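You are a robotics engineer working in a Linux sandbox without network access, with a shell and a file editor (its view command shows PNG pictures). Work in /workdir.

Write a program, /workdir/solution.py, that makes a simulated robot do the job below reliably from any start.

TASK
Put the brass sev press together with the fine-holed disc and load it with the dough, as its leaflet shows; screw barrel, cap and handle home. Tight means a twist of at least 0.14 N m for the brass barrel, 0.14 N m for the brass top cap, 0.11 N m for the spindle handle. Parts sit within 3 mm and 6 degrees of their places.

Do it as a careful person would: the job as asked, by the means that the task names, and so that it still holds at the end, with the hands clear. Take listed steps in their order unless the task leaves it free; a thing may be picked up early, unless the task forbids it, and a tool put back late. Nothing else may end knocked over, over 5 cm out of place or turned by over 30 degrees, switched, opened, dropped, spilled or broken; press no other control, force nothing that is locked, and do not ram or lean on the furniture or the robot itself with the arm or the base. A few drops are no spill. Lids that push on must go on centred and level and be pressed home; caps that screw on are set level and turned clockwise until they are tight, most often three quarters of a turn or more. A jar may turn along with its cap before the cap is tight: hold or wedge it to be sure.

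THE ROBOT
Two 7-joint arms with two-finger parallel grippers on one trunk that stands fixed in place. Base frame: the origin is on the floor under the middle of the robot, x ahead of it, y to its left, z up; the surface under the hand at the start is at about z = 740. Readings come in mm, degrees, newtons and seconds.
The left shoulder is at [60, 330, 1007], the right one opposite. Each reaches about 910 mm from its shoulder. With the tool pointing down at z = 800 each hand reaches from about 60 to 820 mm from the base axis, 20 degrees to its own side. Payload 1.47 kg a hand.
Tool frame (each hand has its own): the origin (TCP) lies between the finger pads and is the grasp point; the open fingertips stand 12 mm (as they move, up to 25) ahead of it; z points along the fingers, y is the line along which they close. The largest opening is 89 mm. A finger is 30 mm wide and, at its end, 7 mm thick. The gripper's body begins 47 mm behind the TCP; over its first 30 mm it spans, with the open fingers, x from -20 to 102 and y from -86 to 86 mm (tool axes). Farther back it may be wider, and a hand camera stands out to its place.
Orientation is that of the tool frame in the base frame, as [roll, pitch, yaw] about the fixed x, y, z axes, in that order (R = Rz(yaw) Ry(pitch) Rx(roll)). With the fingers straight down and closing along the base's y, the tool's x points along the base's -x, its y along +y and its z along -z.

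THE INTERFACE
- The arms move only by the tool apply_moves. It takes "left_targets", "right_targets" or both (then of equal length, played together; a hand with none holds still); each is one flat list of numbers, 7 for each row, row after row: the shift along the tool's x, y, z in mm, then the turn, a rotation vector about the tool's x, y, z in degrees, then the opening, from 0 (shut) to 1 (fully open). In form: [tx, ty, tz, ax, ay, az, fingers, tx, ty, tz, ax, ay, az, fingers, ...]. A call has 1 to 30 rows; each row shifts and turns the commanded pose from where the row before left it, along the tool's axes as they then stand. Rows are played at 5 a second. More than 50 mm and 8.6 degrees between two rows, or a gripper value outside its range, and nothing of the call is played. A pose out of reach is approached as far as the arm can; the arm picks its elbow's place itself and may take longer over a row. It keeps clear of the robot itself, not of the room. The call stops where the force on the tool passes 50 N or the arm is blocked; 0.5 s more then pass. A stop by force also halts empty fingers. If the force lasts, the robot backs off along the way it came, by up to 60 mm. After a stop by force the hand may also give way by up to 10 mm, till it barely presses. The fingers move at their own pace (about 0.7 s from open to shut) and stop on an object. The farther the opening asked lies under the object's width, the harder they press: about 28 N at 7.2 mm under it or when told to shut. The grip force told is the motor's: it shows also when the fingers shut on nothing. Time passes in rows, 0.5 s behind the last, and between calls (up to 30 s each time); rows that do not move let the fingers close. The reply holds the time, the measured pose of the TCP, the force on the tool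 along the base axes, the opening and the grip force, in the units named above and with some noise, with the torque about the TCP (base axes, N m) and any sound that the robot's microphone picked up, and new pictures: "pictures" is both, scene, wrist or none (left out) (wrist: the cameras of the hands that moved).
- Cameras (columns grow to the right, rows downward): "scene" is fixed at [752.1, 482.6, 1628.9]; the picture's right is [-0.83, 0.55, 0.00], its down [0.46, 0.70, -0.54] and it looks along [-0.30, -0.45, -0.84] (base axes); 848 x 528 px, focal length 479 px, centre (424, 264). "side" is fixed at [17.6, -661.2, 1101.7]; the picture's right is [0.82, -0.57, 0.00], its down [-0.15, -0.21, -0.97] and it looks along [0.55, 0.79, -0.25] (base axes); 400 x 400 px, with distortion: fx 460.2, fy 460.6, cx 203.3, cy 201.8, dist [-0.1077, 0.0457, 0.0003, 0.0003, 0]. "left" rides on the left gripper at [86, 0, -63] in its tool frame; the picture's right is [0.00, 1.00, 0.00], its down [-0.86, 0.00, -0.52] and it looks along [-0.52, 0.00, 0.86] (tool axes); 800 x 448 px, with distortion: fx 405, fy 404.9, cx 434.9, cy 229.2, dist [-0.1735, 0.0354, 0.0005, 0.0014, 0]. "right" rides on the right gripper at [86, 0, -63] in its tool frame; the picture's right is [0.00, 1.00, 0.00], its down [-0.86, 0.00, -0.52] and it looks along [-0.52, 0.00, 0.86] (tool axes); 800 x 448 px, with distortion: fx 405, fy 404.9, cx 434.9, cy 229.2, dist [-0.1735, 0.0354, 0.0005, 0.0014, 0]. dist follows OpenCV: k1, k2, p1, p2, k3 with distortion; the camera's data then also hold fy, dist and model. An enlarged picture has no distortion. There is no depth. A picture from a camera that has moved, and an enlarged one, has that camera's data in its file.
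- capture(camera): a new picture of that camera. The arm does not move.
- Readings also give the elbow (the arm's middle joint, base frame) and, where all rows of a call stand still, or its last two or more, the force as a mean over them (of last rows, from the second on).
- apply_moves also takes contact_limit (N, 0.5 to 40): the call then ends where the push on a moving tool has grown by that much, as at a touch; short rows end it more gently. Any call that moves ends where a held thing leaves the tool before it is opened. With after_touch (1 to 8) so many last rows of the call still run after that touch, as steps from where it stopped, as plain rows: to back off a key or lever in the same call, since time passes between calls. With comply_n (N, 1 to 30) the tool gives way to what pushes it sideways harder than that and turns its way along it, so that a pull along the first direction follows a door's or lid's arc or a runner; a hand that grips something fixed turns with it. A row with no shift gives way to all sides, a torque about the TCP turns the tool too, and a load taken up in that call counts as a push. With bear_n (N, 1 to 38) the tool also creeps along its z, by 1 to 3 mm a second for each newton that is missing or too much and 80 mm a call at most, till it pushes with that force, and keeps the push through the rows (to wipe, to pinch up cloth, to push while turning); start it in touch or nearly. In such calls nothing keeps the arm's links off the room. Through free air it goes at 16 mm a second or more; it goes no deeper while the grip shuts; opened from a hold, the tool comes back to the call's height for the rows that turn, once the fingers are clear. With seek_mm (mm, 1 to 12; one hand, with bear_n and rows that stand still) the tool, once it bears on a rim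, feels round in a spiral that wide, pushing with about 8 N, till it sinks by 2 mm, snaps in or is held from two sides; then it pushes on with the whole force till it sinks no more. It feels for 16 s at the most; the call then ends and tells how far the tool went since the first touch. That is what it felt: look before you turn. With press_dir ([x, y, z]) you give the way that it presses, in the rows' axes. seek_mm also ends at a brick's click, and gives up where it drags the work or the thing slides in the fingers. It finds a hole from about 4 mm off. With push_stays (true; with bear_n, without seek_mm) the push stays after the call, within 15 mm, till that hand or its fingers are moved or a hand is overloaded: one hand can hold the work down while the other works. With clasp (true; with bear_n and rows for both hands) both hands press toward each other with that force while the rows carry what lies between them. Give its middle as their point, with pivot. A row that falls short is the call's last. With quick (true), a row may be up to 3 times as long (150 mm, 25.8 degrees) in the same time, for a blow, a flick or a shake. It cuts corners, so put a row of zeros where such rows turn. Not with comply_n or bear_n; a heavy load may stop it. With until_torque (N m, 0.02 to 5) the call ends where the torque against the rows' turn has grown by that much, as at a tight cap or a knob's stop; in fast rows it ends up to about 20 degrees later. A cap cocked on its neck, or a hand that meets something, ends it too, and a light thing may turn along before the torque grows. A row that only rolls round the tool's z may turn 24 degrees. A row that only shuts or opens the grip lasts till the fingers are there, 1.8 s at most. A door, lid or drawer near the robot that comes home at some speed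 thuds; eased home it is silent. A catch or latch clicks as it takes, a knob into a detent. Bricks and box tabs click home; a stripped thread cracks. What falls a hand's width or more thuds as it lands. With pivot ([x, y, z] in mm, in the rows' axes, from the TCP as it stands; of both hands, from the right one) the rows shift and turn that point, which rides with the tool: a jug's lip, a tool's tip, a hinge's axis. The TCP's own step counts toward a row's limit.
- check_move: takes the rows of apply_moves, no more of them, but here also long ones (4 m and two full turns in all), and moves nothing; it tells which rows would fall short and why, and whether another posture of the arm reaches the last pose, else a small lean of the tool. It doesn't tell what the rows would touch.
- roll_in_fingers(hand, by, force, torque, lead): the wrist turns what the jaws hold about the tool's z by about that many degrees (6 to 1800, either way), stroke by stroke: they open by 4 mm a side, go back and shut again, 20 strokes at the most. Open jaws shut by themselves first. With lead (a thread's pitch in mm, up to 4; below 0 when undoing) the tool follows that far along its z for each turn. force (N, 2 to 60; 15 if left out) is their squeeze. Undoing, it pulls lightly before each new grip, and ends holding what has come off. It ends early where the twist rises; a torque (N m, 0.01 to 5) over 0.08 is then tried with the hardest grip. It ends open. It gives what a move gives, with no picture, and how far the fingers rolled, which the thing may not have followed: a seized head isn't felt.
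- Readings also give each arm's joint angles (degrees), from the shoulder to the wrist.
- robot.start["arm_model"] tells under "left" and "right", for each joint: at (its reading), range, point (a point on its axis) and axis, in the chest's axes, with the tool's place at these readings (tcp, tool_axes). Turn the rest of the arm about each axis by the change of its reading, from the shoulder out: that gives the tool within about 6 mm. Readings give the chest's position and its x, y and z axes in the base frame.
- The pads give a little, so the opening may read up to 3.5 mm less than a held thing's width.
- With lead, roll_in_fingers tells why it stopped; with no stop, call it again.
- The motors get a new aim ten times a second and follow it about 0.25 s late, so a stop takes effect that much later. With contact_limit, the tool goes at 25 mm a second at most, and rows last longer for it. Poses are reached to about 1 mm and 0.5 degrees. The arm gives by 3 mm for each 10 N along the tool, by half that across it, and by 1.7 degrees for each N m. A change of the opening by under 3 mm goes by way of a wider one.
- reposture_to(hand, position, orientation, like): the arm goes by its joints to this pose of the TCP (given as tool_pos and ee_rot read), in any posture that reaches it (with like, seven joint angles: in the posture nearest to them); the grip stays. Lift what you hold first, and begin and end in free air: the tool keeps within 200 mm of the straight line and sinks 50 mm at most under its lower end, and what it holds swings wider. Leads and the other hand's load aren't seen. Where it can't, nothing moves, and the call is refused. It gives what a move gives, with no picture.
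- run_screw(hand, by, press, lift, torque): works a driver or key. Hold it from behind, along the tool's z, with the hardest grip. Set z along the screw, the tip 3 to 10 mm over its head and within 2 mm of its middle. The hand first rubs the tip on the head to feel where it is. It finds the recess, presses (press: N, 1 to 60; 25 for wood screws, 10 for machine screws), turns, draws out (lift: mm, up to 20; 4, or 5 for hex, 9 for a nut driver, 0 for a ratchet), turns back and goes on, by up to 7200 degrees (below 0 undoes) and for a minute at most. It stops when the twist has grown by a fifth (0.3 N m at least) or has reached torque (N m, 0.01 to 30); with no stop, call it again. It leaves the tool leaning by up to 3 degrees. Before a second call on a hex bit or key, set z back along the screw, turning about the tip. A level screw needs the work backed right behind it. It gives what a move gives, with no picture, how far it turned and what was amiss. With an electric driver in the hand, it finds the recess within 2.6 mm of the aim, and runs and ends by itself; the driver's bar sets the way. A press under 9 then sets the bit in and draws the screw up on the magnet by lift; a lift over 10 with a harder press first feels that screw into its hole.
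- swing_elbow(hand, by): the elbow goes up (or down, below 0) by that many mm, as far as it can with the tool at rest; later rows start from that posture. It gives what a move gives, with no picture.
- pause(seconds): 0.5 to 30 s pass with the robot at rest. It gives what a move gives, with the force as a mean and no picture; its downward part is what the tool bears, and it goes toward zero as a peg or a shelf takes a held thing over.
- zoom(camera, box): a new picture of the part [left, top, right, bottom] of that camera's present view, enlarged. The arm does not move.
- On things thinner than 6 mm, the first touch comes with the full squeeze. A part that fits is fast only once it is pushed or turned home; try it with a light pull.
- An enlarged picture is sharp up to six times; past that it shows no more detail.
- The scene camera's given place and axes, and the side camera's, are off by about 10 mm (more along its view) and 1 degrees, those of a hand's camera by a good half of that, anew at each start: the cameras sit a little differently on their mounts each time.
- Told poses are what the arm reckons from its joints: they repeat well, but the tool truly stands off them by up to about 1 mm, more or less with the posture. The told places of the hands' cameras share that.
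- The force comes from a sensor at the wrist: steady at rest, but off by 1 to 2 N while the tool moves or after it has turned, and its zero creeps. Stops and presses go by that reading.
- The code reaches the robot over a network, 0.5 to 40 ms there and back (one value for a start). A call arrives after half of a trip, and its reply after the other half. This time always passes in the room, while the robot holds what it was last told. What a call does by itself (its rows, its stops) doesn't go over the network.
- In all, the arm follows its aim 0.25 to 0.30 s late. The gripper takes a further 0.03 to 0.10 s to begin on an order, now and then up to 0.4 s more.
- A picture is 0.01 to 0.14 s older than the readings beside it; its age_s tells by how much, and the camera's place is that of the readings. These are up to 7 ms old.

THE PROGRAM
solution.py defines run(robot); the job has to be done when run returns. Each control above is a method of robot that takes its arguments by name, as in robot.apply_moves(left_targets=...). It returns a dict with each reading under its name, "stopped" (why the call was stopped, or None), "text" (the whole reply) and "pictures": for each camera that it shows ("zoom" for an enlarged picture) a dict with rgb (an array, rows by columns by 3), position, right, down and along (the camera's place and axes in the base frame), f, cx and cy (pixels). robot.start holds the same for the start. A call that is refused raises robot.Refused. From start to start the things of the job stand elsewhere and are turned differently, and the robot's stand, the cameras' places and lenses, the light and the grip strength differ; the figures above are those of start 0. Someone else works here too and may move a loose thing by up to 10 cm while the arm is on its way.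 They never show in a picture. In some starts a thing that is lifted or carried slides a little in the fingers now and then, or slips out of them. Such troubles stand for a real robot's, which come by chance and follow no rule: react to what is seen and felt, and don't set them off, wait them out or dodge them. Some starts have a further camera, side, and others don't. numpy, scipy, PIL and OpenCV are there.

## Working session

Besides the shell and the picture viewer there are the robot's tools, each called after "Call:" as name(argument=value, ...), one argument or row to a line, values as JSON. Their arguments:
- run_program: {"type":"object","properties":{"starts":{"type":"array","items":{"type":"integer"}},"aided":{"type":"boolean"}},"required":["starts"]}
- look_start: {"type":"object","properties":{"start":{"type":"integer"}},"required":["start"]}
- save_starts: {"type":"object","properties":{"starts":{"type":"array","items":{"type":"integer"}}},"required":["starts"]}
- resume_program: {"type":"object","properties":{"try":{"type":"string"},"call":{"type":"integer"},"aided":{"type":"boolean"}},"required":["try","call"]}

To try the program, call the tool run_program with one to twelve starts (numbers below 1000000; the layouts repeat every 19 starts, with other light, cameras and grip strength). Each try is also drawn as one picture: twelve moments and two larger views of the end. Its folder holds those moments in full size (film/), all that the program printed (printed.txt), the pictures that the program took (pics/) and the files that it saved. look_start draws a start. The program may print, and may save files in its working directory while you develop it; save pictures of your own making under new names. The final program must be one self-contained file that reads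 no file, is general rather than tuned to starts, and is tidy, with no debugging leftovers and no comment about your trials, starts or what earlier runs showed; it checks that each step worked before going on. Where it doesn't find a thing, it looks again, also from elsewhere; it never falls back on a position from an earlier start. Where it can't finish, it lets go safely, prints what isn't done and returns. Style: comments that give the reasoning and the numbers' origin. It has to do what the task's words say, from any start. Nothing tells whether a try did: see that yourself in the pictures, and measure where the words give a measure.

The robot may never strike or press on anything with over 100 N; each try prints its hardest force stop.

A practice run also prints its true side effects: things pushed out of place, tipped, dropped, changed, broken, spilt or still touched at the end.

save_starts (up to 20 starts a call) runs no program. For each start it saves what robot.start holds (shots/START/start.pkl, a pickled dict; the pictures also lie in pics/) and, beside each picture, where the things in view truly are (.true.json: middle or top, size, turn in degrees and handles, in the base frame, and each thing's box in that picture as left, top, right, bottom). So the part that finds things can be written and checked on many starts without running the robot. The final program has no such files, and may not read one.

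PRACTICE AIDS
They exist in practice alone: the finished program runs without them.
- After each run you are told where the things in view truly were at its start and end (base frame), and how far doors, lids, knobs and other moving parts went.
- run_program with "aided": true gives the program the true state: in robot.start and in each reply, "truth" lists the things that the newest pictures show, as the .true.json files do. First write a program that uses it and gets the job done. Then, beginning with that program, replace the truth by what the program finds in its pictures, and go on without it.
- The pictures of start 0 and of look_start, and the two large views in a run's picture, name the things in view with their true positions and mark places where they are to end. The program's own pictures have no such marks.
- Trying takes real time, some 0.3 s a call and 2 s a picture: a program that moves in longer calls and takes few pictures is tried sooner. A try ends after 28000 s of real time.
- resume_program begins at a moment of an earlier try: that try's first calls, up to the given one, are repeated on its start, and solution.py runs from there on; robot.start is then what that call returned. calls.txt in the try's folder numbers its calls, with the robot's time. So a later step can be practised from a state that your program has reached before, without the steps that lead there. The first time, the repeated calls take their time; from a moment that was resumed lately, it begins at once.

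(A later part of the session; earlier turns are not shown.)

```bash
cd /workdir && cat src/e_job.py
```

```text
# ----------------------------------------------------------------------------
# Putting the press together
# ----------------------------------------------------------------------------

# How high over its foot the fingertips take a part, its width there, and the opening
# asked for: the thin disc and the soft dough get about half the full squeeze. On the
# barrel the tips are just over its collar and on the cap just over its lid, so that
# they can bear on these.
Grip = namedtuple("Grip", "tips width opening")
GRIPS = {"ring": Grip(8.0, 59.0, 0.0), "disc": Grip(-2.5, 49.0, 43.0), "barrel": Grip(83.0, 50.0, 0.0),
         "dough": Grip(49.0, 40.0, 35.0), "piston": Grip(16.5, 14.0, 0.0), "cap": Grip(18.0, 22.0, 0.0),
         "handle": Grip(82.0, 16.0, 0.0)}

# A fallen part is taken across its waist: how far from its foot that may be, its width
# there, and how far the hand may then lean before its wrist would meet the table.
Waist = namedtuple("Waist", "places width most_lean")
WAISTS = {"barrel": Waist((56.0, 46.0), 50.0, 85.0), "dough": Waist((38.0,), 40.0, 73.0),
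          "piston": Waist((3.0,), 43.6, 68.0), "cap": Waist((8.0,), 59.0, 68.0),
          "handle": Waist((58.0, 48.0), 10.0, 90.0)}

# A thread's turns and pitch, the twist that the task calls tight, and the pushes with
# which it is run in and tightened. The ring slips on the block at about 0.008 N m for
# each newton on it, which also keeps a thread from being overdone. The handle has no
# shoulder to bear on and slides through the fingers above some 15 N.
Thread = namedtuple("Thread", "turns pitch tight push last_push")
THREADS = {"barrel": Thread(2, 2.0, 0.14, 26.0, 35.0), "cap": Thread(2, 2.0, 0.14, 24.0, 33.0),
           "handle": Thread(6, 1.5, 0.11, 10.0, 14.0)}


class Job(Bench):
    """The leaflet's steps."""

    def hold(self, part):
        self.in_hand = Part(part.name, (part.foot - self.arm.position) @ self.arm.axes, self.arm.axes.T @ part.axes)

    def held(self):
        return Part(self.in_hand.name, self.arm.position + self.arm.axes @ self.in_hand.foot,
                    self.arm.axes @ self.in_hand.axes)

    def release(self, opening):
        self.arm.ease()
        self.arm.grip(opening)
        self.in_hand = None

    def grip_pose(self, part):
        """Where the TCP goes to take a part, and the tool's backward direction there."""
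        arm, grip = self.arm, GRIPS[part.name]
        # The hand leans with a tilted part as far as the arm can follow.
        for lean in (*np.arange(part.tilt, 4.0, -5.0), 0.0):
            back = leaning(azimuth(part.up), lean)
            position = part.at(grip.tips + 4.0) + back * (tip_reach(grip.width) - 4.0)
            if not lean or arm.can_go(position + UP * 80.0, arm.heading, back, position):
                return position, back

    @staticmethod
    def bar_headings(arm, handle):
        """The two headings at which the handle's bar passes between the fingers."""
        heading = wrap(azimuth(handle.axes[:, 0]) - arm.bearing(handle.top))
        return [heading, wrap(heading + 180.0)]

    def approach(self, part, near):
        """Brings the working hand over a part, near some heading. Returns the part as seen from there, or None."""
        arm, name = self.arm, part.name
        position, back = self.grip_pose(part) if part.tilt < 40.0 else (part.middle, UP)
        headings = range(-120, 121, 10)
        if name == "handle":
            headings = [heading for heading in self.bar_headings(arm, part) if abs(heading) < 130]
        heading = self.clearest_heading(position, GRIPS[name].width + 20.0, name, back, near, headings)
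        hover = arm.within_reach(at_height(position, max(TRAVEL_HEIGHT, position[2] + 50.0)), back)
        arm.rise(TRAVEL_HEIGHT)
        arm.unwind()
        arm.opening = FULL_OPENING
        arm.move(hover, heading + arm.bearing(position) - arm.bearing(hover), back)
        return self.confirm(part, 16.0, 20.0)

    def hover_over(self, name):
        """Brings the nearer hand over a loose part and makes sure of it. Returns the part."""
        for heading in (60.0, -40.0, 110.0, -100.0):
            if name not in self.loose:
                self.search_for(name)
            part = self.loose[name]
            self.use(self.nearest_arm(part.middle))
            seen = self.approach(part, heading)
            if seen is None:
                del self.loose[name]
                continue
            self.loose[name] = seen
            if np.linalg.norm(seen.middle - part.middle) < 12.0 and angle_between(seen.up, part.up) < 8.0:
                return seen
        raise Trouble(f"the {name} isn't found again where it was seen")

    def close_on(self, part, width=None):
        grip = GRIPS[part.name]
        self.arm.grip(grip.opening)
        if not self.arm.holds(width or grip.width):
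            raise Trouble(f"the fingers shut to {self.arm.width:.0f} mm on the {part.name}")
        self.hold(part)
        self.loose.pop(part.name, None)

    def reach_for(self, part, position, back):
        """Goes down to a place just short of a grip. Returns the part as seen from there."""
        if self.arm.feel_to(position, back):
            self.loose.clear()
            raise Trouble(f"the hand touched something on its way down to the {part.name}")
        seen = self.confirm(part, 5.0)
        if seen is None or np.linalg.norm(seen.middle - part.middle) > 7.0:
            raise Trouble(f"the {part.name} is no longer between the fingers")
        return seen

    def pick(self, part):
        """Takes a standing part from the hand's place over it."""
        arm = self.arm
        arm.grip(GRIPS[part.name].width + 22.0 if part.name != "handle" else 50.0)
        position, back = self.grip_pose(part)
        part = self.reach_for(part, position + back * 5.0, back)
        position = self.grip_pose(part)[0]
        arm.settle_at(position + back * 3.0, back)
        arm.feel_to(position, back)
        self.close_on(part)

    @staticmethod
    def waist_position(part, place, back):
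        """Where the TCP goes to take a fallen part."""
        waist, width = part.at(place), WAISTS[part.name].width
        # The tips go 7 mm past the widest place if their corners, when open, still clear the ground.
        corner = np.abs(tool_axes(azimuth(part.up), back)[2]) @ [15.0, width / 2 + 12.0, 0.0]
        return waist + back * (tip_reach(width) - min(7.0, (waist[2] - part.bottom - 1.0 - corner) / back[2]))

    @staticmethod
    def best_way(choices, purpose):
        """The best choice that an arm can follow; each begins with its merit, the arm and the way it has to go."""
        for _, arm, *way in sorted(choices, key=lambda choice: -choice[0])[:150]:
            if arm.can_go(*way[:4]):
                return arm, *way
        raise Trouble(f"there is no way to {purpose}")

    def pick_fallen(self, part):
        """Takes a fallen part across its waist, with the camera and the hand's lean toward its top."""
        waist, points, choices = WAISTS[part.name], self.obstacles(part.name, block=True), []
        opening = waist.width + 15.0
        # The dough is the same either way up.
        ends = [part, part.moved(0, part.axes[:, 0] * 180.0)] if part.name == "dough" else [part]
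        # What rolls may end against the leaflet, but can also be taken from one side.
        rolls = (0.0, -14.0, 14.0, -27.0, 27.0) if part.name in ("barrel", "dough") else (0.0,)
        for arm, end, place, lean, roll in product(self.arms, ends, waist.places, (0.0, 8.0, 16.0, 26.0), rolls):
            top = azimuth(end.up)
            back = rotation(level_direction(top) * roll) @ leaning(top, lean)
            position = self.waist_position(end, place, back)
            hover = position + back * (TRAVEL_HEIGHT - position[2]) / back[2]
            heading = arm.heading_toward(top, hover)
            if arm.reaches(hover, back):
                room = min(clearance(position, tool_axes(top, back), opening, points), 12.0)
                shortfall = max(end.tilt - lean - waist.most_lean, 0.0)
                merit = room - shortfall / 2 - (abs(lean - 16.0) + abs(roll)) / 8 - (heading / 90.0) ** 2
                choices.append((merit, arm, hover, heading, back, position, end, place))
        arm, hover, heading, back, position, part, place = self.best_way(choices, f"take the {part.name}")
        self.use(arm)
        arm.opening = opening
        arm.move(hover, heading, back)
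        part = self.reach_for(part, position + back * 12.0, back)
        if arm.feel_to(self.waist_position(part, place, back), back, speed=8.0):
            arm.move(arm.position + back * 2.5, back=back)
        self.close_on(part, waist.width)

    def put_down(self):
        """Stands the held part on a bare spot of the board, or the handle in its stand."""
        arm, part, choices = self.arm, self.in_hand, []
        stand = self.stand() if part.name == "handle" else None
        spots = [stand.top] if stand else [
            spot for spot in self.board.bare_spots()
            if all(np.linalg.norm((spot - thing.middle) * LEVEL) > 90.0 for thing in self.things())]
        lean = np.degrees(np.arctan2(part.up[0], -part.up[2]))
        lean = min(lean, WAISTS[part.name].most_lean) if lean > 40.0 else lean
        points = self.obstacles(block=True)
        high = TRAVEL_HEIGHT + (45.0 if lean > 40.0 else max(part.height - 20.0, 0.0))
        # A hand that leans far does so sideways, clear of the wrist's dead point in line with the forearm.
        for spot, heading in product(spots, [side * turn for side in (-1, 1) for turn in range(60, 136, 15)]):
            back = leaning(heading + arm.bearing(spot), -lean)
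            axes = tool_axes(heading + arm.bearing(spot), back)
            wrist_corner = [-50.0, 0.0, -80.0] @ axes[2] - 10.0
            position = at_height(spot - axes @ part.middle, spot[2] - min(*part.skeleton() @ axes[2], wrist_corner))
            if arm.reaches(position, back) and arm.reaches(at_height(position, high), back):
                room = min(clearance(position, axes, arm.width + 20.0, points), 30.0)
                merit = room - np.linalg.norm(position - arm.position) / 50 - abs(heading - arm.heading) / 50
                heading += arm.bearing(spot) - arm.bearing(position)
                choices.append((merit, arm, at_height(position, high), heading, back, position - UP * 5.0))
        arm.rise(high)
        _, hover, heading, back, position = self.best_way(choices, f"put the {part.name} down")
        arm.move(hover, heading, back)
        arm.move(position + UP * 30.0, back=back, speed=80.0)
        if stand:
            self.hold(self.confirm(self.held(), 6.0, 10.0) or self.held())
            if not any(self.lower_into(stand.top + offset, 16.0) for offset in spiral(14, 1.5)):
                raise Trouble("the handle catches on its stand")
        else:
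            arm.feel_to(position, back, speed=12.0, limit=3.0)
        self.release(arm.width + 20.0)
        arm.move(arm.position + arm.back * 50.0, back=arm.back)
        arm.rise(high)
        arm.move(at_height(arm.position, TRAVEL_HEIGHT + 20.0))

    def draw_press_near(self):
        """Moves the press if a hand couldn't hold the handle over it, to within 45 mm of where it first stood."""
        def stretch(foot):
            return max(arm.stretch(foot + UP * 245.0) for arm in self.arms)

        goal = min([self.block, *self.board.block_top(self.block, 45.0, margin=32.0)],
                   key=lambda foot: max(stretch(foot), 630.0) + np.linalg.norm(foot - self.block) / 10)
        if stretch(self.base) < max(645.0, stretch(goal) + 8.0):
            return
        self.use(self.nearest_arm(self.base))
        arm, upper = self.arm, self.approach(self.press()[-1], 60.0)
        if upper is None:
            self.find_press()
            return
        self.pick(upper)
        place = at_height(goal, arm.position[2] + BLOCK_TOP - self.base[2])
        self.in_hand = None
        arm.rise(place[2] + 5.0)
        arm.feel_to(place + UP * 5.0)
        arm.feel_to(at_height(arm.position, place[2] - 3.0), speed=8.0)
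        self.release(arm.width + 16.0)
        self.base = at_height(arm.position, BLOCK_TOP + arm.height_error)

    def carry(self, foot):
        """Lifts the held part clear of what may be in its way and takes it, upright, to a place."""
        arm, part = self.arm, self.held()
        # A thing may have been moved by 100 mm since it was seen; the gripper is 60 mm wide of its axis.
        path = np.linspace(part.foot, foot, 20)
        tops = [thing.skeleton()[:, 2].max() for thing in self.things()
                if np.linalg.norm((path - thing.middle) * LEVEL, axis=1).min() < 160.0]
        clear = max(foot[2], max(tops, default=0.0) + 12.0)
        arm.rise(arm.position[2] + clear - part.bottom)
        position = foot + UP * self.in_hand.foot[2]
        unturned = arm.heading + arm.bearing(arm.position) - arm.bearing(position)
        heading = self.clearest_heading(position - UP * 15.0, arm.width, "press", near=unturned)
        arm.move(position + UP * (clear - foot[2]), heading)
        if clear > foot[2] + 2.0 and arm.feel_to(position):
            raise Trouble(f"the {part.name} touched something before it reached the press")

    def measure_fit(self):
        """Measures the held part and the press under it in one picture."""
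        guess, press = self.held(), self.press()
        view = self.arm.zoom(guess, 8.0, press[-1].top + grid(30.0, 30.0))
        part = recognise(view, guess, 4.0)
        if part.support < SURE + 0.05:
            part = max(part, recognise(view, guess, 14.0, 30.0), key=lambda each: each.support)
        if part.support < SURE - 0.1 or not self.arm.holds(GRIPS[part.name].width):
            raise Trouble(f"the {part.name} isn't seen in the fingers")
        self.hold(part)
        return self.track_press(view, [part])

    def track_press(self, view, others=()):
        """Corrects the press's place by a close view. Returns whether the view shows it."""
        upper = self.press()[-1]
        others = [*others, *self.around(upper)]
        upper = fit(view, slide(view, upper, grid(7.0, 0.7), others), np.array([2.0, 2.0, 0.1, 0, 0, 0]), others)
        # Half hidden and in the hand's shadow, it shows fewer edges than a part in the open.
        if upper.support > 0.45:
            self.base = at_height(upper.foot, self.base[2])
        return upper.support > 0.45

    def bring_to_press(self):
        """Holds the part 14 mm over the press, from where the camera sees the mouth under it."""
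        for _ in range(3):
            self.carry(self.press()[-1].top + UP * 14.0)
            if self.measure_fit():
                return
            self.find_press()
        raise Trouble("the press isn't seen under the hand")

    def lower_into(self, mouth, depth):
        """Lowers the held part upright into a mouth. Returns whether it went in that deep."""
        arm, part = self.arm, self.held()
        # A tilt under 1.2 degrees is within the error of measuring it.
        righting = swing(part.up, UP) if part.tilt > 1.2 else np.eye(3)
        back, position = righting @ arm.back, mouth + righting @ (arm.position - part.foot)
        arm.settle_at(position + UP * 3.0, back, within=0.35)
        arm.feel_to(at_height(arm.position, position[2] - depth), back, speed=12.0, limit=3.0)
        if arm.position[2] < position[2] - depth + 3.0:
            return True
        arm.rise(position[2] + 14.0)
        return False

    def insert(self):
        """Sets the held part on its thread, or lets it drop the last bit where the fingers can't follow."""
        name = self.in_hand.name
        # If it catches on the rim, it is measured anew and tried a little to each side.
        for offset in spiral(9, 0.55):
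            mouth = self.press()[-1].top
            if name in THREADS:
                depth = mouth[2] - self.at_home(name).foot[2] - THREADS[name].turns * THREADS[name].pitch
            else:
                depth = self.in_hand.foot[2] - tip_reach(self.arm.width) - 1.5
            if self.lower_into(mouth + offset, depth):
                break
            if not self.measure_fit():
                self.bring_to_press()
        else:
            raise Trouble(f"the {name} catches on the rim")
        if name not in THREADS:
            self.release(self.arm.width + 12.0)

    def inspect(self, name, looks):
        """Looks down on the press from up to so many sides. Returns the named part as it sits there, or None."""
        arm, home = self.arm, self.at_home(name)
        place = self.press()[-1].top + UP * (115.0 if name in ("barrel", "handle") else 70.0)
        place[2] = max(place[2], TRAVEL_HEIGHT)
        arm.rise(place[2])
        arm.opening = FULL_OPENING
        heading = np.clip(arm.heading, -120.0, 120.0)
        for _ in range(looks):
            # With the camera nearly overhead it sees down into the barrel.
            aside = level_direction(heading + arm.bearing(place)) * (45.0 if name in ("dough", "piston") else 0.0)
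            arm.move(place - aside, heading)
            view = arm.zoom(self.press()[-1], 12.0, home.skeleton())
            part = find_in_press(view, home, self.press())
            if part:
                return part
            heading = (heading + 200.0) % 240.0 - 120.0
        return None

    def regrip(self, name):
        """Lets go of a part on its thread, turns the hand back and takes hold again."""
        arm = self.arm
        if self.in_hand:
            self.let_go_of_thread()
        turn = 135.0 - arm.wrist
        if name == "handle":
            turn -= (arm.heading + turn - self.bar_headings(arm, self.loose[name])[0]) % 180.0
        arm.roll(-turn)
        part = self.see_on_thread(name)
        position = self.grip_pose(part)[0]
        arm.settle_at(position + UP * 3.0)
        arm.feel_to(position)
        self.close_on(part)

    def let_go_of_thread(self):
        """Opens the hand and lifts it off the shoulder that it bore on."""
        arm, part = self.arm, self.held()
        # The handle's bar needs the full opening to pass between the fingers.
        self.release(FULL_OPENING if part.name == "handle" else arm.width + 16.0)
        arm.rise(arm.position[2] + 8.0)
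        self.loose[part.name] = part

    def see_on_thread(self, name):
        part = self.confirm(self.loose[name], 8.0)
        if part is None:
            raise Trouble(f"the {name} isn't seen on its thread")
        self.loose[name] = part
        self.base = at_height(part.middle, self.base[2])
        return part

    def screw_home(self, name):
        arm, thread = self.arm, THREADS[name]
        turned, best_twist, tightenings = 0.0, 0.0, 0
        while tightenings < 5:
            if self.in_hand is None or arm.wrist < -115.0:
                self.regrip(name)
            # The torque's zero wanders as the wrist turns, so it is watched over short turns only.
            before = arm.heading
            resisted = arm.twist(self.held().middle, min(58.0, arm.wrist + 130.0), thread.push,
                                 until_torque=0.85 * thread.tight)
            turned += before - arm.heading
            if not resisted and turned < thread.turns * 360.0 + 30.0:
                continue
            tightenings += 1
            arm.bear([arm.row()] * 4, thread.last_push)
            for _ in range(2):
                arm.twist(self.held().middle, 6.0, thread.last_push, step=1.5)
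            loaded = arm.reading("moment")[2]
            self.let_go_of_thread()
            best_twist = max(best_twist, loaded - arm.reading("moment")[2])
            proud = self.see_on_thread(name).foot[2] - self.at_home(name).foot[2]
            # A quarter more than is asked covers the error of the reading.
            if proud < 2.0 and best_twist >= thread.tight * (1.25 if tightenings < 3 else 1.0):
                print(f"The {name} is home, twisted with {best_twist:.2f} N m.")
                return
        raise Trouble(f"the {name} stands {proud:.1f} mm proud after a twist of {best_twist:.2f} N m")

    def sits_right(self, part):
        """Whether a part lies in its place or, if it is screwed in, on its thread."""
        if part is None:
            return False
        thread = THREADS.get(part.name)
        offset = part.foot - self.at_home(part.name).foot
        return part.tilt < 5.0 and offset[2] < 2.5 + (thread.turns * thread.pitch if thread else 0.0)

    def set_in(self, name, retry):
        """Gets a part into its place or onto its thread."""
        # A part that slipped over the press may well have fallen into it.
        part = self.inspect(name, looks=1) if retry else None
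        if part:
            self.loose[name] = part
        if self.sits_right(part):
            return
        self.draw_press_near()
        part = self.hover_over(name)
        # A quarter turn at a time rights a part that lies upside down.
        for _ in range(3):
            if part.tilt > 40.0:
                self.pick_fallen(part)
                self.put_down()
                part = self.hover_over(name)
        if part.tilt > 40.0:
            raise Trouble(f"the {name} doesn't stay upright")
        self.pick(part)
        self.bring_to_press()
        self.insert()
        if name not in THREADS and not self.sits_right(self.inspect(name, looks=3)):
            raise Trouble(f"the {name} isn't seen to lie in its place")

    def install(self, name):
        """One step of the leaflet."""
        for attempt in range(6):
            seated = False
            try:
                self.set_in(name, retry=attempt > 0)
                seated = True
                if name in THREADS:
                    self.screw_home(name)
            except Trouble as trouble:
                print(f"Trouble with the {name}: {trouble}.")
                self.free_hand(put_down=not seated)
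            else:
                self.loose.pop(name, None)
                self.built.append(name)
                return
        raise Trouble(f"the {name} could not be put in")

    def free_hand(self, put_down):
        """Lets go, after putting down what the hand may still carry, and lifts the hand clear."""
        arm = self.arm
        if put_down and self.in_hand and arm.width > arm.opening + 1.5:
            try:
                self.put_down()
            except Trouble as trouble:
                print(f"Setting it down here instead: {trouble}.")
                arm.feel_to(at_height(arm.position, BLOCK_TOP + 20.0), arm.back)
        self.release(arm.width + 12.0)
        arm.rise(max(TRAVEL_HEIGHT, min(arm.position[2] + 30.0, SURVEY_HEIGHT - 20.0)))

    def build(self):
        first = self.nearest_arm(self.board.middle)
        for arm in sorted(self.arms, key=lambda arm: arm is not first):
            self.get_ready(arm)
        for name in STEPS:
            self.install(name)

    def withdraw(self):
        if self.arm:
            self.free_hand(put_down=True)
            self.park(self.arm)


def run(robot):
    job = Job(robot)
    for stage in (job.build, job.withdraw):
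        try:
            stage()
        except Trouble as trouble:
            print(f"Stopped: {trouble}.")
    left = [name for name in STEPS if name not in job.built]
    print(f"Not done: {', '.join(left)}." if left else "The press is put together and loaded.")
```

```bash
cd /workdir && cat src/b2_vision.py src/b3_search.py
```

```text
# ----------------------------------------------------------------------------
# Seeing
# ----------------------------------------------------------------------------

def sample(image, pixels):
    """An image's values at a two-dimensional array of pixel positions; zero outside it."""
    return cv2.remap(image, pixels.astype(np.float32), None, cv2.INTER_LINEAR)


def gradients(rgb, blur):
    """The colour's slopes along columns and rows, as multiples of the picture's grain."""
    # Shaded brass is as dark as the board, so hue has to count for more than brightness.
    colour = cv2.cvtColor(rgb.astype(np.float32) / 255, cv2.COLOR_RGB2Lab) * np.float32([1.0, 1.0, 1.5])
    colour = cv2.GaussianBlur(colour, (0, 0), blur)
    across, down = (cv2.Sobel(colour, cv2.CV_32F, *order, scale=1 / 8) for order in ((1, 0), (0, 1)))
    grain = np.median(np.sqrt((across ** 2 + down ** 2).sum(2))) + np.float32(0.08)
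    return across / grain, down / grain


class View:
    """A picture together with the camera that took it."""

    def __init__(self, picture, arm=None):
        self.rgb = np.ascontiguousarray(picture["rgb"])
        self.focal = np.array([picture["f"], picture.get("fy") or picture["f"]])
        self.centre = np.array([picture["cx"], picture["cy"]]) - 0.5
        self.distortion = np.array(picture.get("dist", np.zeros(5)), float)
        self.position = np.array(picture["position"], float)
        self.axes = np.column_stack([picture[key] for key in ("right", "down", "along")])
        self.told = self.position, self.axes
        self.tool = arm and (arm.position, arm.axes, arm.width)
        self.slopes = gradients(self.rgb, 1.0)
        self.edge_maps = {}
        self.explained = np.zeros((0, 2))
        if arm:
            self.set_mount(arm.mount)

    def set_mount(self, mount):
        axes = self.tool[1]
        self.position = self.told[0] + axes @ mount[:3]
        self.axes = rotation(axes @ mount[3:]) @ self.told[1]

    def project(self, points):
        local = (points - self.position) @ self.axes
        depth = np.maximum(local[..., 2], 1.0)
        x, y = local[..., 0] / depth, local[..., 1] / depth
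        if self.distortion.any():
            k1, k2, p1, p2, k3 = self.distortion
            square = np.minimum(x * x + y * y, 3.0)
            gain = 1 + square * (k1 + square * (k2 + square * k3)) + 2 * (p1 * y + p2 * x)
            x, y = x * gain + p2 * square, y * gain + p1 * square
        return np.stack([x, y], axis=-1) * self.focal + self.centre

    def scale(self, point):
        """Pixels per mm at a point."""
        return self.focal[0] / np.linalg.norm(point - self.position)

    def shows(self, points):
        """Which points lie inside the picture and not behind the hand's own fingers."""
        pixels = self.project(points)
        seen = np.all((pixels > 4) & (pixels < np.array(self.rgb.shape[1::-1]) - 5), axis=-1)
        if self.tool:
            position, axes, width = self.tool
            eye, local = (self.position - position) @ axes, (points - position) @ axes
            # Slices through the fingers, which taper to their tips: x, and how far short of the tip they end.
            for x, short in ((17.0, 22.0), (12.0, 7.0), (8.0, -1.0), (0.0, -1.0), (-8.0, -1.0), (-17.0, 22.0)):
                share = (eye[0] - x) / np.maximum(eye[0] - local[..., :1], 1e-6)
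                crossing = eye + share * (local - eye)
                behind_tip = tip_reach(width) - crossing[..., 2]
                outside = np.abs(crossing[..., 1]) - width / 2
                thickness = np.interp(behind_tip, (17.0, 18.0, 38.0, 42.0), (8.5, 14.0, 15.0, 40.0))
                seen &= ~((share[..., 0] < 1) & (behind_tip > short) & (outside > -1.0) & (outside < thickness))
        return seen

    def normals(self, points, tangents):
        along = unit(self.project(points + 0.1 * tangents) - self.project(points))
        return along[:, ::-1] * [-1.0, 1.0]

    def edge_map(self, shrink):
        """For each pixel of the shrunk picture, the cosine and sine of twice its edge's angle, faded if weak."""
        if shrink not in self.edge_maps:
            small = cv2.resize(self.rgb, None, fx=1 / shrink, fy=1 / shrink, interpolation=cv2.INTER_AREA)
            across, down = gradients(small, 0.6)
            xx, yy, xy = (across ** 2).sum(2), (down ** 2).sum(2), (across * down).sum(2)
            edges = np.dstack([xx - yy, 2 * xy]) / (xx + yy + 4.0 ** 2)[..., None]
            for pixel in np.int32(self.explained / shrink):
                cv2.circle(edges, pixel.tolist(), 2, (0, 0), cv2.FILLED)
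            self.edge_maps[shrink] = edges
        return self.edge_maps[shrink]

    def explain_by(self, parts):
        """Leaves the edges of known parts out of the edge maps, where they would attract a search."""
        self.explained = self.project(np.vstack([part.outline(self)[0] for part in parts]))
        self.edge_maps = {}


def grid(reach, step, directions=np.eye(3)[:2]):
    """Shifts that fill a square (or cube) along the given directions."""
    steps = np.arange(-int(reach / step), int(reach / step) + 1) * step
    return np.stack(np.meshgrid(*[steps] * len(directions)), -1).reshape(-1, len(directions)) @ directions


def edge_scores(view, part, shifts, others=(), stride=1):
    """How well the picture's edges run along a part's outline (-1 to 1), for each small shift of the part."""
    points, tangents = part.outline(view, others, stride)
    if len(points) < 15:
        return np.zeros(len(shifts))
    x, y = view.normals(points, tangents).T
    # About 1.5 pixels a mm: an edge is then felt from a mm or two away.
    shrink = max(1, round(view.scale(part.middle) / 1.5))
    pixels, *moved = np.float32((view.project(points + np.eye(4, 3, -1)[:, None]) + 0.5) / shrink - 0.5)
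    pixels = pixels + np.tensordot(np.float32(shifts), moved - pixels, 1)
    edges = sample(view.edge_map(shrink), pixels).reshape(len(shifts), -1)
    return edges @ np.float32(np.column_stack([x * x - y * y, 2 * x * y])).ravel() / len(points)


def slide(view, part, shifts, others=(), stride=1):
    """The part at whichever of the shifts fits the picture best."""
    scores = edge_scores(view, part, shifts, others, stride)
    part = part.moved(shifts[scores.argmax()])
    part.support = scores.max()
    return part


def sight_grid(view, part, reach, depth):
    """Shifts of a part across the line of sight and, more coarsely, along it."""
    along = grid(depth, 2.5, unit([view.position - part.middle]))
    return (grid(reach, 1.0)[:, None] + along).reshape(-1, 3)


class EdgeMatch:
    """The edges that a view shows within some mm of a part's outline."""

    def __init__(self, view, part, reach, others=()):
        points, tangents = part.outline(view, others)
        self.view = view
        self.scale = view.scale(part.middle)
        self.support = 0.0
        self.local, self.pixels, self.normals = np.zeros((0, 3)), np.zeros((0, 2)), np.zeros((0, 2))
        if len(points) < 15:
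            return
        pixels, normals = view.project(points), view.normals(points, tangents)
        shares = np.linspace(-1, 1, 41)
        offsets = shares * max(reach * self.scale, 1.2)
        # Three lines, 1 mm apart, cross the outline at each point; that evens out the teeth of the handle's thread.
        lines = [view.project(points + step * tangents)[:, None] + normals[:, None] * offsets[:, None]
                 for step in (-1.0, 0.0, 1.0)]
        across, down = (np.mean([sample(slope, line) for line in lines], axis=0) for slope in view.slopes)
        x, y = normals.T[:, :, None, None]
        strength = np.linalg.norm(across * x + down * y, axis=2)
        sideways = np.linalg.norm(across * y - down * x, axis=2)
        # An edge is a peak well above the grain that runs the outline's way; near ones are preferred.
        peaks = (strength > 2.0) & (strength > 2.0 * sideways)
        peaks[:, 1:-1] &= (strength[:, 1:-1] >= strength[:, :-2]) & (strength[:, 1:-1] > strength[:, 2:])
        peaks[:, [0, -1]] = False
        best = np.argmax(peaks * strength / (strength + 4.0) * (1 - 0.6 * shares ** 2), axis=1)
        found = peaks.any(1)
        self.support = float(found.mean())
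        self.local = (points[found] - part.foot) @ part.axes
        self.pixels = (pixels + normals * offsets[best, None])[found]
        self.normals = normals[found]

    def misfit(self, part):
        """How far the outline of the part, so placed, lies off each edge, in mm."""
        pixels = self.view.project(self.local @ part.axes.T + part.foot)
        return ((pixels - self.pixels) * self.normals).sum(1) / self.scale


def fit(view, guess, leeway, others=(), reaches=(2.0, 1.2, 0.7, 0.5)):
    """Moves a part onto the edges in a view, which are sought within ever fewer mm.

    `leeway` is how far off the guess may well be: mm along x, y, z, degrees about them.
    """
    def placed(change):
        return guess.moved(*np.split(change * leeway, 2))

    change = np.zeros(6)
    for reach in reaches:
        match = EdgeMatch(view, placed(change), reach, others)
        misfit = match.misfit(placed(change))
        slopes = np.array([match.misfit(placed(change + 0.01 * step)) - misfit for step in np.eye(6)]) / 0.01
        misfit -= change @ slopes
        for _ in range(12):
            # An edge is good to about 0.3 mm; one that lies far off is a stray and barely pulls.
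            pulls = slopes / 0.3 ** 2 / (1 + (3 * (misfit + change @ slopes) / reach) ** 2)
            change = -np.linalg.solve(pulls @ slopes.T + np.eye(6), pulls @ misfit)
    part = placed(change)
    part.support = EdgeMatch(view, part, reaches[-1], others).support
    return part


def fit_mount(matches, ring):
    """How a hand's camera truly sits, from the ring's edges as seen from several poses.

    Returns the mount, the ring (whose height is taken as known) and the worst view's misfit in mm.
    """
    def misfits(change):
        for match in matches:
            match.view.set_mount(change[:6] * leeway)
        return [match.misfit(ring.moved([*change[6:], 0.0])) for match in matches]

    # The stated error of a hand camera's mount. All edges of a view share the arm's
    # own error, so together they count for no more than a few measurements.
    leeway = np.repeat([6.0, 0.6], 3)
    change = least_squares(lambda change: np.append(np.concatenate(misfits(change)) / 1.2, change[:6]),
                           np.zeros(8), method="lm").x
    worst = max(np.median(np.abs(misfit)) for misfit in misfits(change))
    return change[:6] * leeway, ring.moved([*change[6:], 0.0]), worst


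# ----------------------------------------------------------------------------
# Finding things in a picture
# ----------------------------------------------------------------------------

# The right shape finds edges along three quarters of its outline or more, a wrong one along about half.
SURE = 0.67


def warmth(view):
    """How much redder than the blue board each pixel is: the table 0.25, wood 0.5, brass and dough 0.7."""
    colour = cv2.GaussianBlur(view.rgb.astype(np.float32), (0, 0), 1.5)
    red_for_blue = (colour[..., 0] - colour[..., 2]) / (colour[..., 0] + colour[..., 2] + 20.0)
    return red_for_blue - np.percentile(red_for_blue, 1.0)


class Board:
    """The blue board on which the parts are laid out, pieced together from wide views."""

    CELL = 5.0

    def __init__(self):
        x, y = np.meshgrid(np.arange(100.0, 950.0, self.CELL), np.arange(-700.0, 700.0, self.CELL))
        self.cells = np.dstack([x, y, np.full_like(x, BOARD_TOP)])
        self.blue = np.zeros(x.shape, np.uint8)     # in any view
        self.bare = np.zeros(x.shape, np.uint8)     # blue in the newest view
        # Until the board is seen, it may be anywhere in front of the robot.
        self.middle = self.cells.mean((0, 1))
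        self.sides = np.eye(3)[:2]
        self.half_size = (self.cells[-1, -1] - self.middle)[:2]

    def add(self, view):
        seen = view.shows(self.cells)
        values = sample(warmth(view), view.project(self.cells))
        # Where the board is out of view, nothing stands out as blue from the rest.
        if not seen.any() or np.percentile(values[seen], 75) < 0.2:
            return
        self.bare[seen] = values[seen] < 0.17
        self.blue |= cv2.morphologyEx(np.uint8(seen & (values < 0.11)), cv2.MORPH_OPEN, np.ones((5, 5)))
        count, labels, stats, _ = cv2.connectedComponentsWithStats(self.blue)
        if count > 1:
            areas = stats[1:, cv2.CC_STAT_AREA]
            patches = np.isin(labels, 1 + np.flatnonzero(areas > 0.1 * areas.max()))
            middle, size, turn = cv2.minAreaRect(np.float32(self.cells[patches][:, :2]))
            self.middle = np.array([*middle, BOARD_TOP])
            self.sides = np.array([level_direction(turn), level_direction(turn + 90)])
            self.half_size = np.array(size) / 2

    def bare_spots(self):
        """Places, 30 mm apart, with 35 mm of bare board all round."""
        roomy = cv2.erode(self.bare & self.blue, cv2.getStructuringElement(cv2.MORPH_ELLIPSE, (15, 15)))
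        return self.cells[::6, ::6][roomy[::6, ::6] > 0]

    def block_top(self, near, within, margin=0.0):
        """Places near a point on the block that lie some mm inside its edge. It is where no view showed blue."""
        inside = cv2.distanceTransform(np.uint8((self.blue | self.bare) == 0), cv2.DIST_L2, 5) * self.CELL
        places = self.cells[inside > margin] + UP * (BLOCK_TOP - BOARD_TOP)
        return places[np.linalg.norm(places - near, axis=1) < within]

    def extent(self, direction):
        """How far the board reaches from its middle in a direction."""
        return float(np.abs(self.sides @ direction) @ self.half_size)

    def outside(self, points):
        """How far points lie beyond the board's edge; negative on the board."""
        return (np.abs((points - self.middle) @ self.sides.T) - self.half_size).max(-1)


def spots_in(view, board, height, margin, known=()):
    """Places at some height, about 25 mm apart, where a view shows something that isn't yet accounted for."""
    points = board.cells[::2, ::2] + UP * (height - BOARD_TOP)
    warm = warmth(view)
    striking = np.float32((warm > 0.45) | (view.rgb.min(2) > 235))    # coloured, or white with glare
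    not_blue = np.float32(warm > 0.17)
    for part in known:
        hull = cv2.convexHull(np.int32(view.project(part.skeleton())))
        for mask in (striking, not_blue):
            cv2.fillConvexPoly(mask, hull, 0.0)
    pixels, outside = view.project(points), board.outside(points)
    weight = cv2.blur(sample(striking, pixels) + sample(not_blue, pixels) * (outside < -20.0), (3, 3))
    weight *= view.shows(points) & (outside < margin)
    spots = []
    while weight.max() > 0.3:
        spots.append(points[np.unravel_index(weight.argmax(), weight.shape)])
        weight[np.linalg.norm(points - spots[-1], axis=2) < 25.0] = 0.0
    return spots


def attitudes(tilts, step):
    """Axes that are tilted by the given angles toward all sides, about `step` degrees apart.

    Their x stays level, as the bar of a handle does that lies on the table.
    """
    return [Rotation.from_euler("xz", (tilt, side), degrees=True).as_matrix()
            for tilt in tilts
            for side in np.linspace(0, 360, int(360 * np.sin(np.radians(tilt)) / step) + 1, endpoint=False)]


def ranked(parts):
    return sorted(parts, key=lambda part: -part.support)


def best_of(parts):
    return max(parts, key=lambda part: part.support, default=None)


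def best_guesses(view, name, level, spots, poses, reach=18.0):
    """The three places and poses at which a view looks most like a part resting at some level."""
    guesses, shifts = [], grid(reach, 2.0)
    for axes in poses:
        part = Part(name, UP * level, axes).rested(level)
        stride = 1 if len(poses) == 1 else 1 + len(part.skeleton()) // 150
        guesses += [slide(view, part.moved((spot - part.middle) * LEVEL), shifts, (), stride) for spot in spots]
    guesses = [slide(view, guess, grid(3.0, 1.0)) for guess in ranked(guesses)[:100]]
    for guess in guesses:
        guess.support *= view.shows(guess.skeleton()[::4]).mean()
    best = []
    for guess in ranked(guesses):
        if guess.support > 0.35 and all(np.linalg.norm(guess.top - other.top) > 20.0 for other in best):
            best.append(guess)
    return best[:3]


def recognise(view, guess, reach, lean=0.0, others=()):
    """A part's pose in a close view, from a guess that may be off by `reach` mm and `lean` degrees."""
    leeway = np.repeat([3.0, 4.0], 3)

    def slid(parts):
        return ranked(slide(view, part, grid(reach, 1.25), others) for part in parts)

    def refined(part):
        part = slide(view, part, sight_grid(view, part, 4.0, min(reach + 4.0, 16.0)), others)
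        return fit(view, part, leeway, others, (2.5, 2.0, 1.2, 0.7, 0.5))

    likely = [guess, guess.righted()] if 2.0 < guess.tilt < lean + 5.0 else [guess]
    turned = [guess.moved(0, guess.axes @ np.degrees(np.cross(UP, axes[:, 2])))
              for axes in attitudes(np.arange(10.0, lean + 1.0, 10.0), 12.0)]
    if guess.name == "handle" and reach > 10.0:
        turned += [guess.moved(0, guess.up * spin) for spin in range(-85, 95, 5)]
    part = best_of(map(refined, slid(likely) + slid(turned)[:3]))
    # A rim's two edges lie 3 mm apart, and a fit may lock onto the wrong one. A hop of
    # that size frees it, or a swing of its foot about its top.
    for _ in range(4):
        if not 0.35 < part.support < 0.92:
            break
        hops = [part.moved(3.0 * side * way) for side in (-1, 1)
                for way in (part.up, unit(view.position - part.top), unit((view.position - part.top) * LEVEL))]
        hops += [part.moved(np.cross(part.up, np.radians(turn)) * part.height / 2, turn)
                 for turn in (*part.axes.T[:2] * 3.0, *part.axes.T[:2] * -3.0)]
        hopped = best_of(fit(view, hop, leeway, others) for hop in hops)
        gain, part = hopped.support - part.support, best_of([part, hopped])
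        if gain < 0.03:
            break
    return part


def holes_in(view, disc):
    """Where on a disc's face there are small holes. The fine disc has 37, the others a star or two slots."""
    face = grid(20.0, 0.2, disc.axes.T[:2]).reshape(201, 201, 3) + disc.top
    grey = sample(cv2.cvtColor(view.rgb, cv2.COLOR_RGB2GRAY).astype(np.float32), view.project(face))
    steel = cv2.morphologyEx(grey, cv2.MORPH_CLOSE, np.ones((19, 19)))
    _, _, stats, middles = cv2.connectedComponentsWithStats(np.uint8(cv2.blur(grey, (3, 3)) < 0.8 * steel))
    sizes, middles = stats[:, [cv2.CC_STAT_WIDTH, cv2.CC_STAT_HEIGHT]] * 0.2, middles * 0.2 - 20.0
    return middles[np.all((sizes > 0.9) & (sizes < 4.0), axis=1) & (np.linalg.norm(middles, axis=1) < 19.0)]


def is_steel(view, disc):
    """Whether a disc's face is grey. Brass, wood and dough have under half as much blue as red."""
    red, _, blue = np.median(sample(view.rgb, view.project(disc.top + grid(15.0, 3.0))[None])[0], axis=0)
    return blue > 0.6 * red


def is_sure(view, part):
    # The dough's plain outline is easily mimicked, so more of it has to show.
    if part.support < SURE + 0.07 * (part.name == "dough"):
        return False
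    return part.name != "disc" or len(holes_in(view, part)) >= 15


def disc_lies_at(view, disc):
    """Whether the outer 18 holes show as their circle of 15.2 mm radius, which they don't on a tilted disc."""
    holes = holes_in(view, disc)
    if len(holes) < 25:
        return False
    middles = grid(2.0, 0.2)[:, None, :2]
    return (np.abs(np.linalg.norm(holes - middles, axis=2) - 15.2) < 0.35).sum(1).max() >= 15


def own_support(view, part, others):
    """The share of a part's outline that finds edges, leaving out where it runs along those already explained."""
    theirs = KDTree(view.explained)
    sought, found = (np.sum(theirs.query(pixels)[0] > 1.8 * view.scale(part.middle)) for pixels in
                     (view.project(part.outline(view, others)[0]), EdgeMatch(view, part, 0.5, others).pixels))
    return found / max(sought, 40)


def find_in_press(view, home, press):
    """A part as it sits in the press or is perched on it; None if it isn't there."""
    if home.name == "disc":
        # Its outline is lost among its reflections in the ring's wall.
        if disc_lies_at(view, home):
            return home
    else:
        part = fit(view, slide(view, home, grid(4.0, 0.75), press), np.repeat([2.0, 1.0], 3), press)
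        if is_sure(view, part):
            return part
    view.explain_by(press)
    mouth = press[-1].top
    steepest = {"dough": 90, "piston": 180}.get(home.name, 30)
    guesses = [guess for level in np.linspace(mouth[2], max(home.foot[2], mouth[2] - 36.0), 4) for guess in
               best_guesses(view, home.name, level, [mouth], attitudes(range(0, steepest + 1, 10), 12.0), 26.0)]
    parts = [recognise(view, guess, 12.0, 10.0, press) for guess in [home.moved(UP * 4.0), *ranked(guesses)[:5]]]
    return best_of(part for part in parts if is_sure(view, part) and own_support(view, part, press) > SURE)
```

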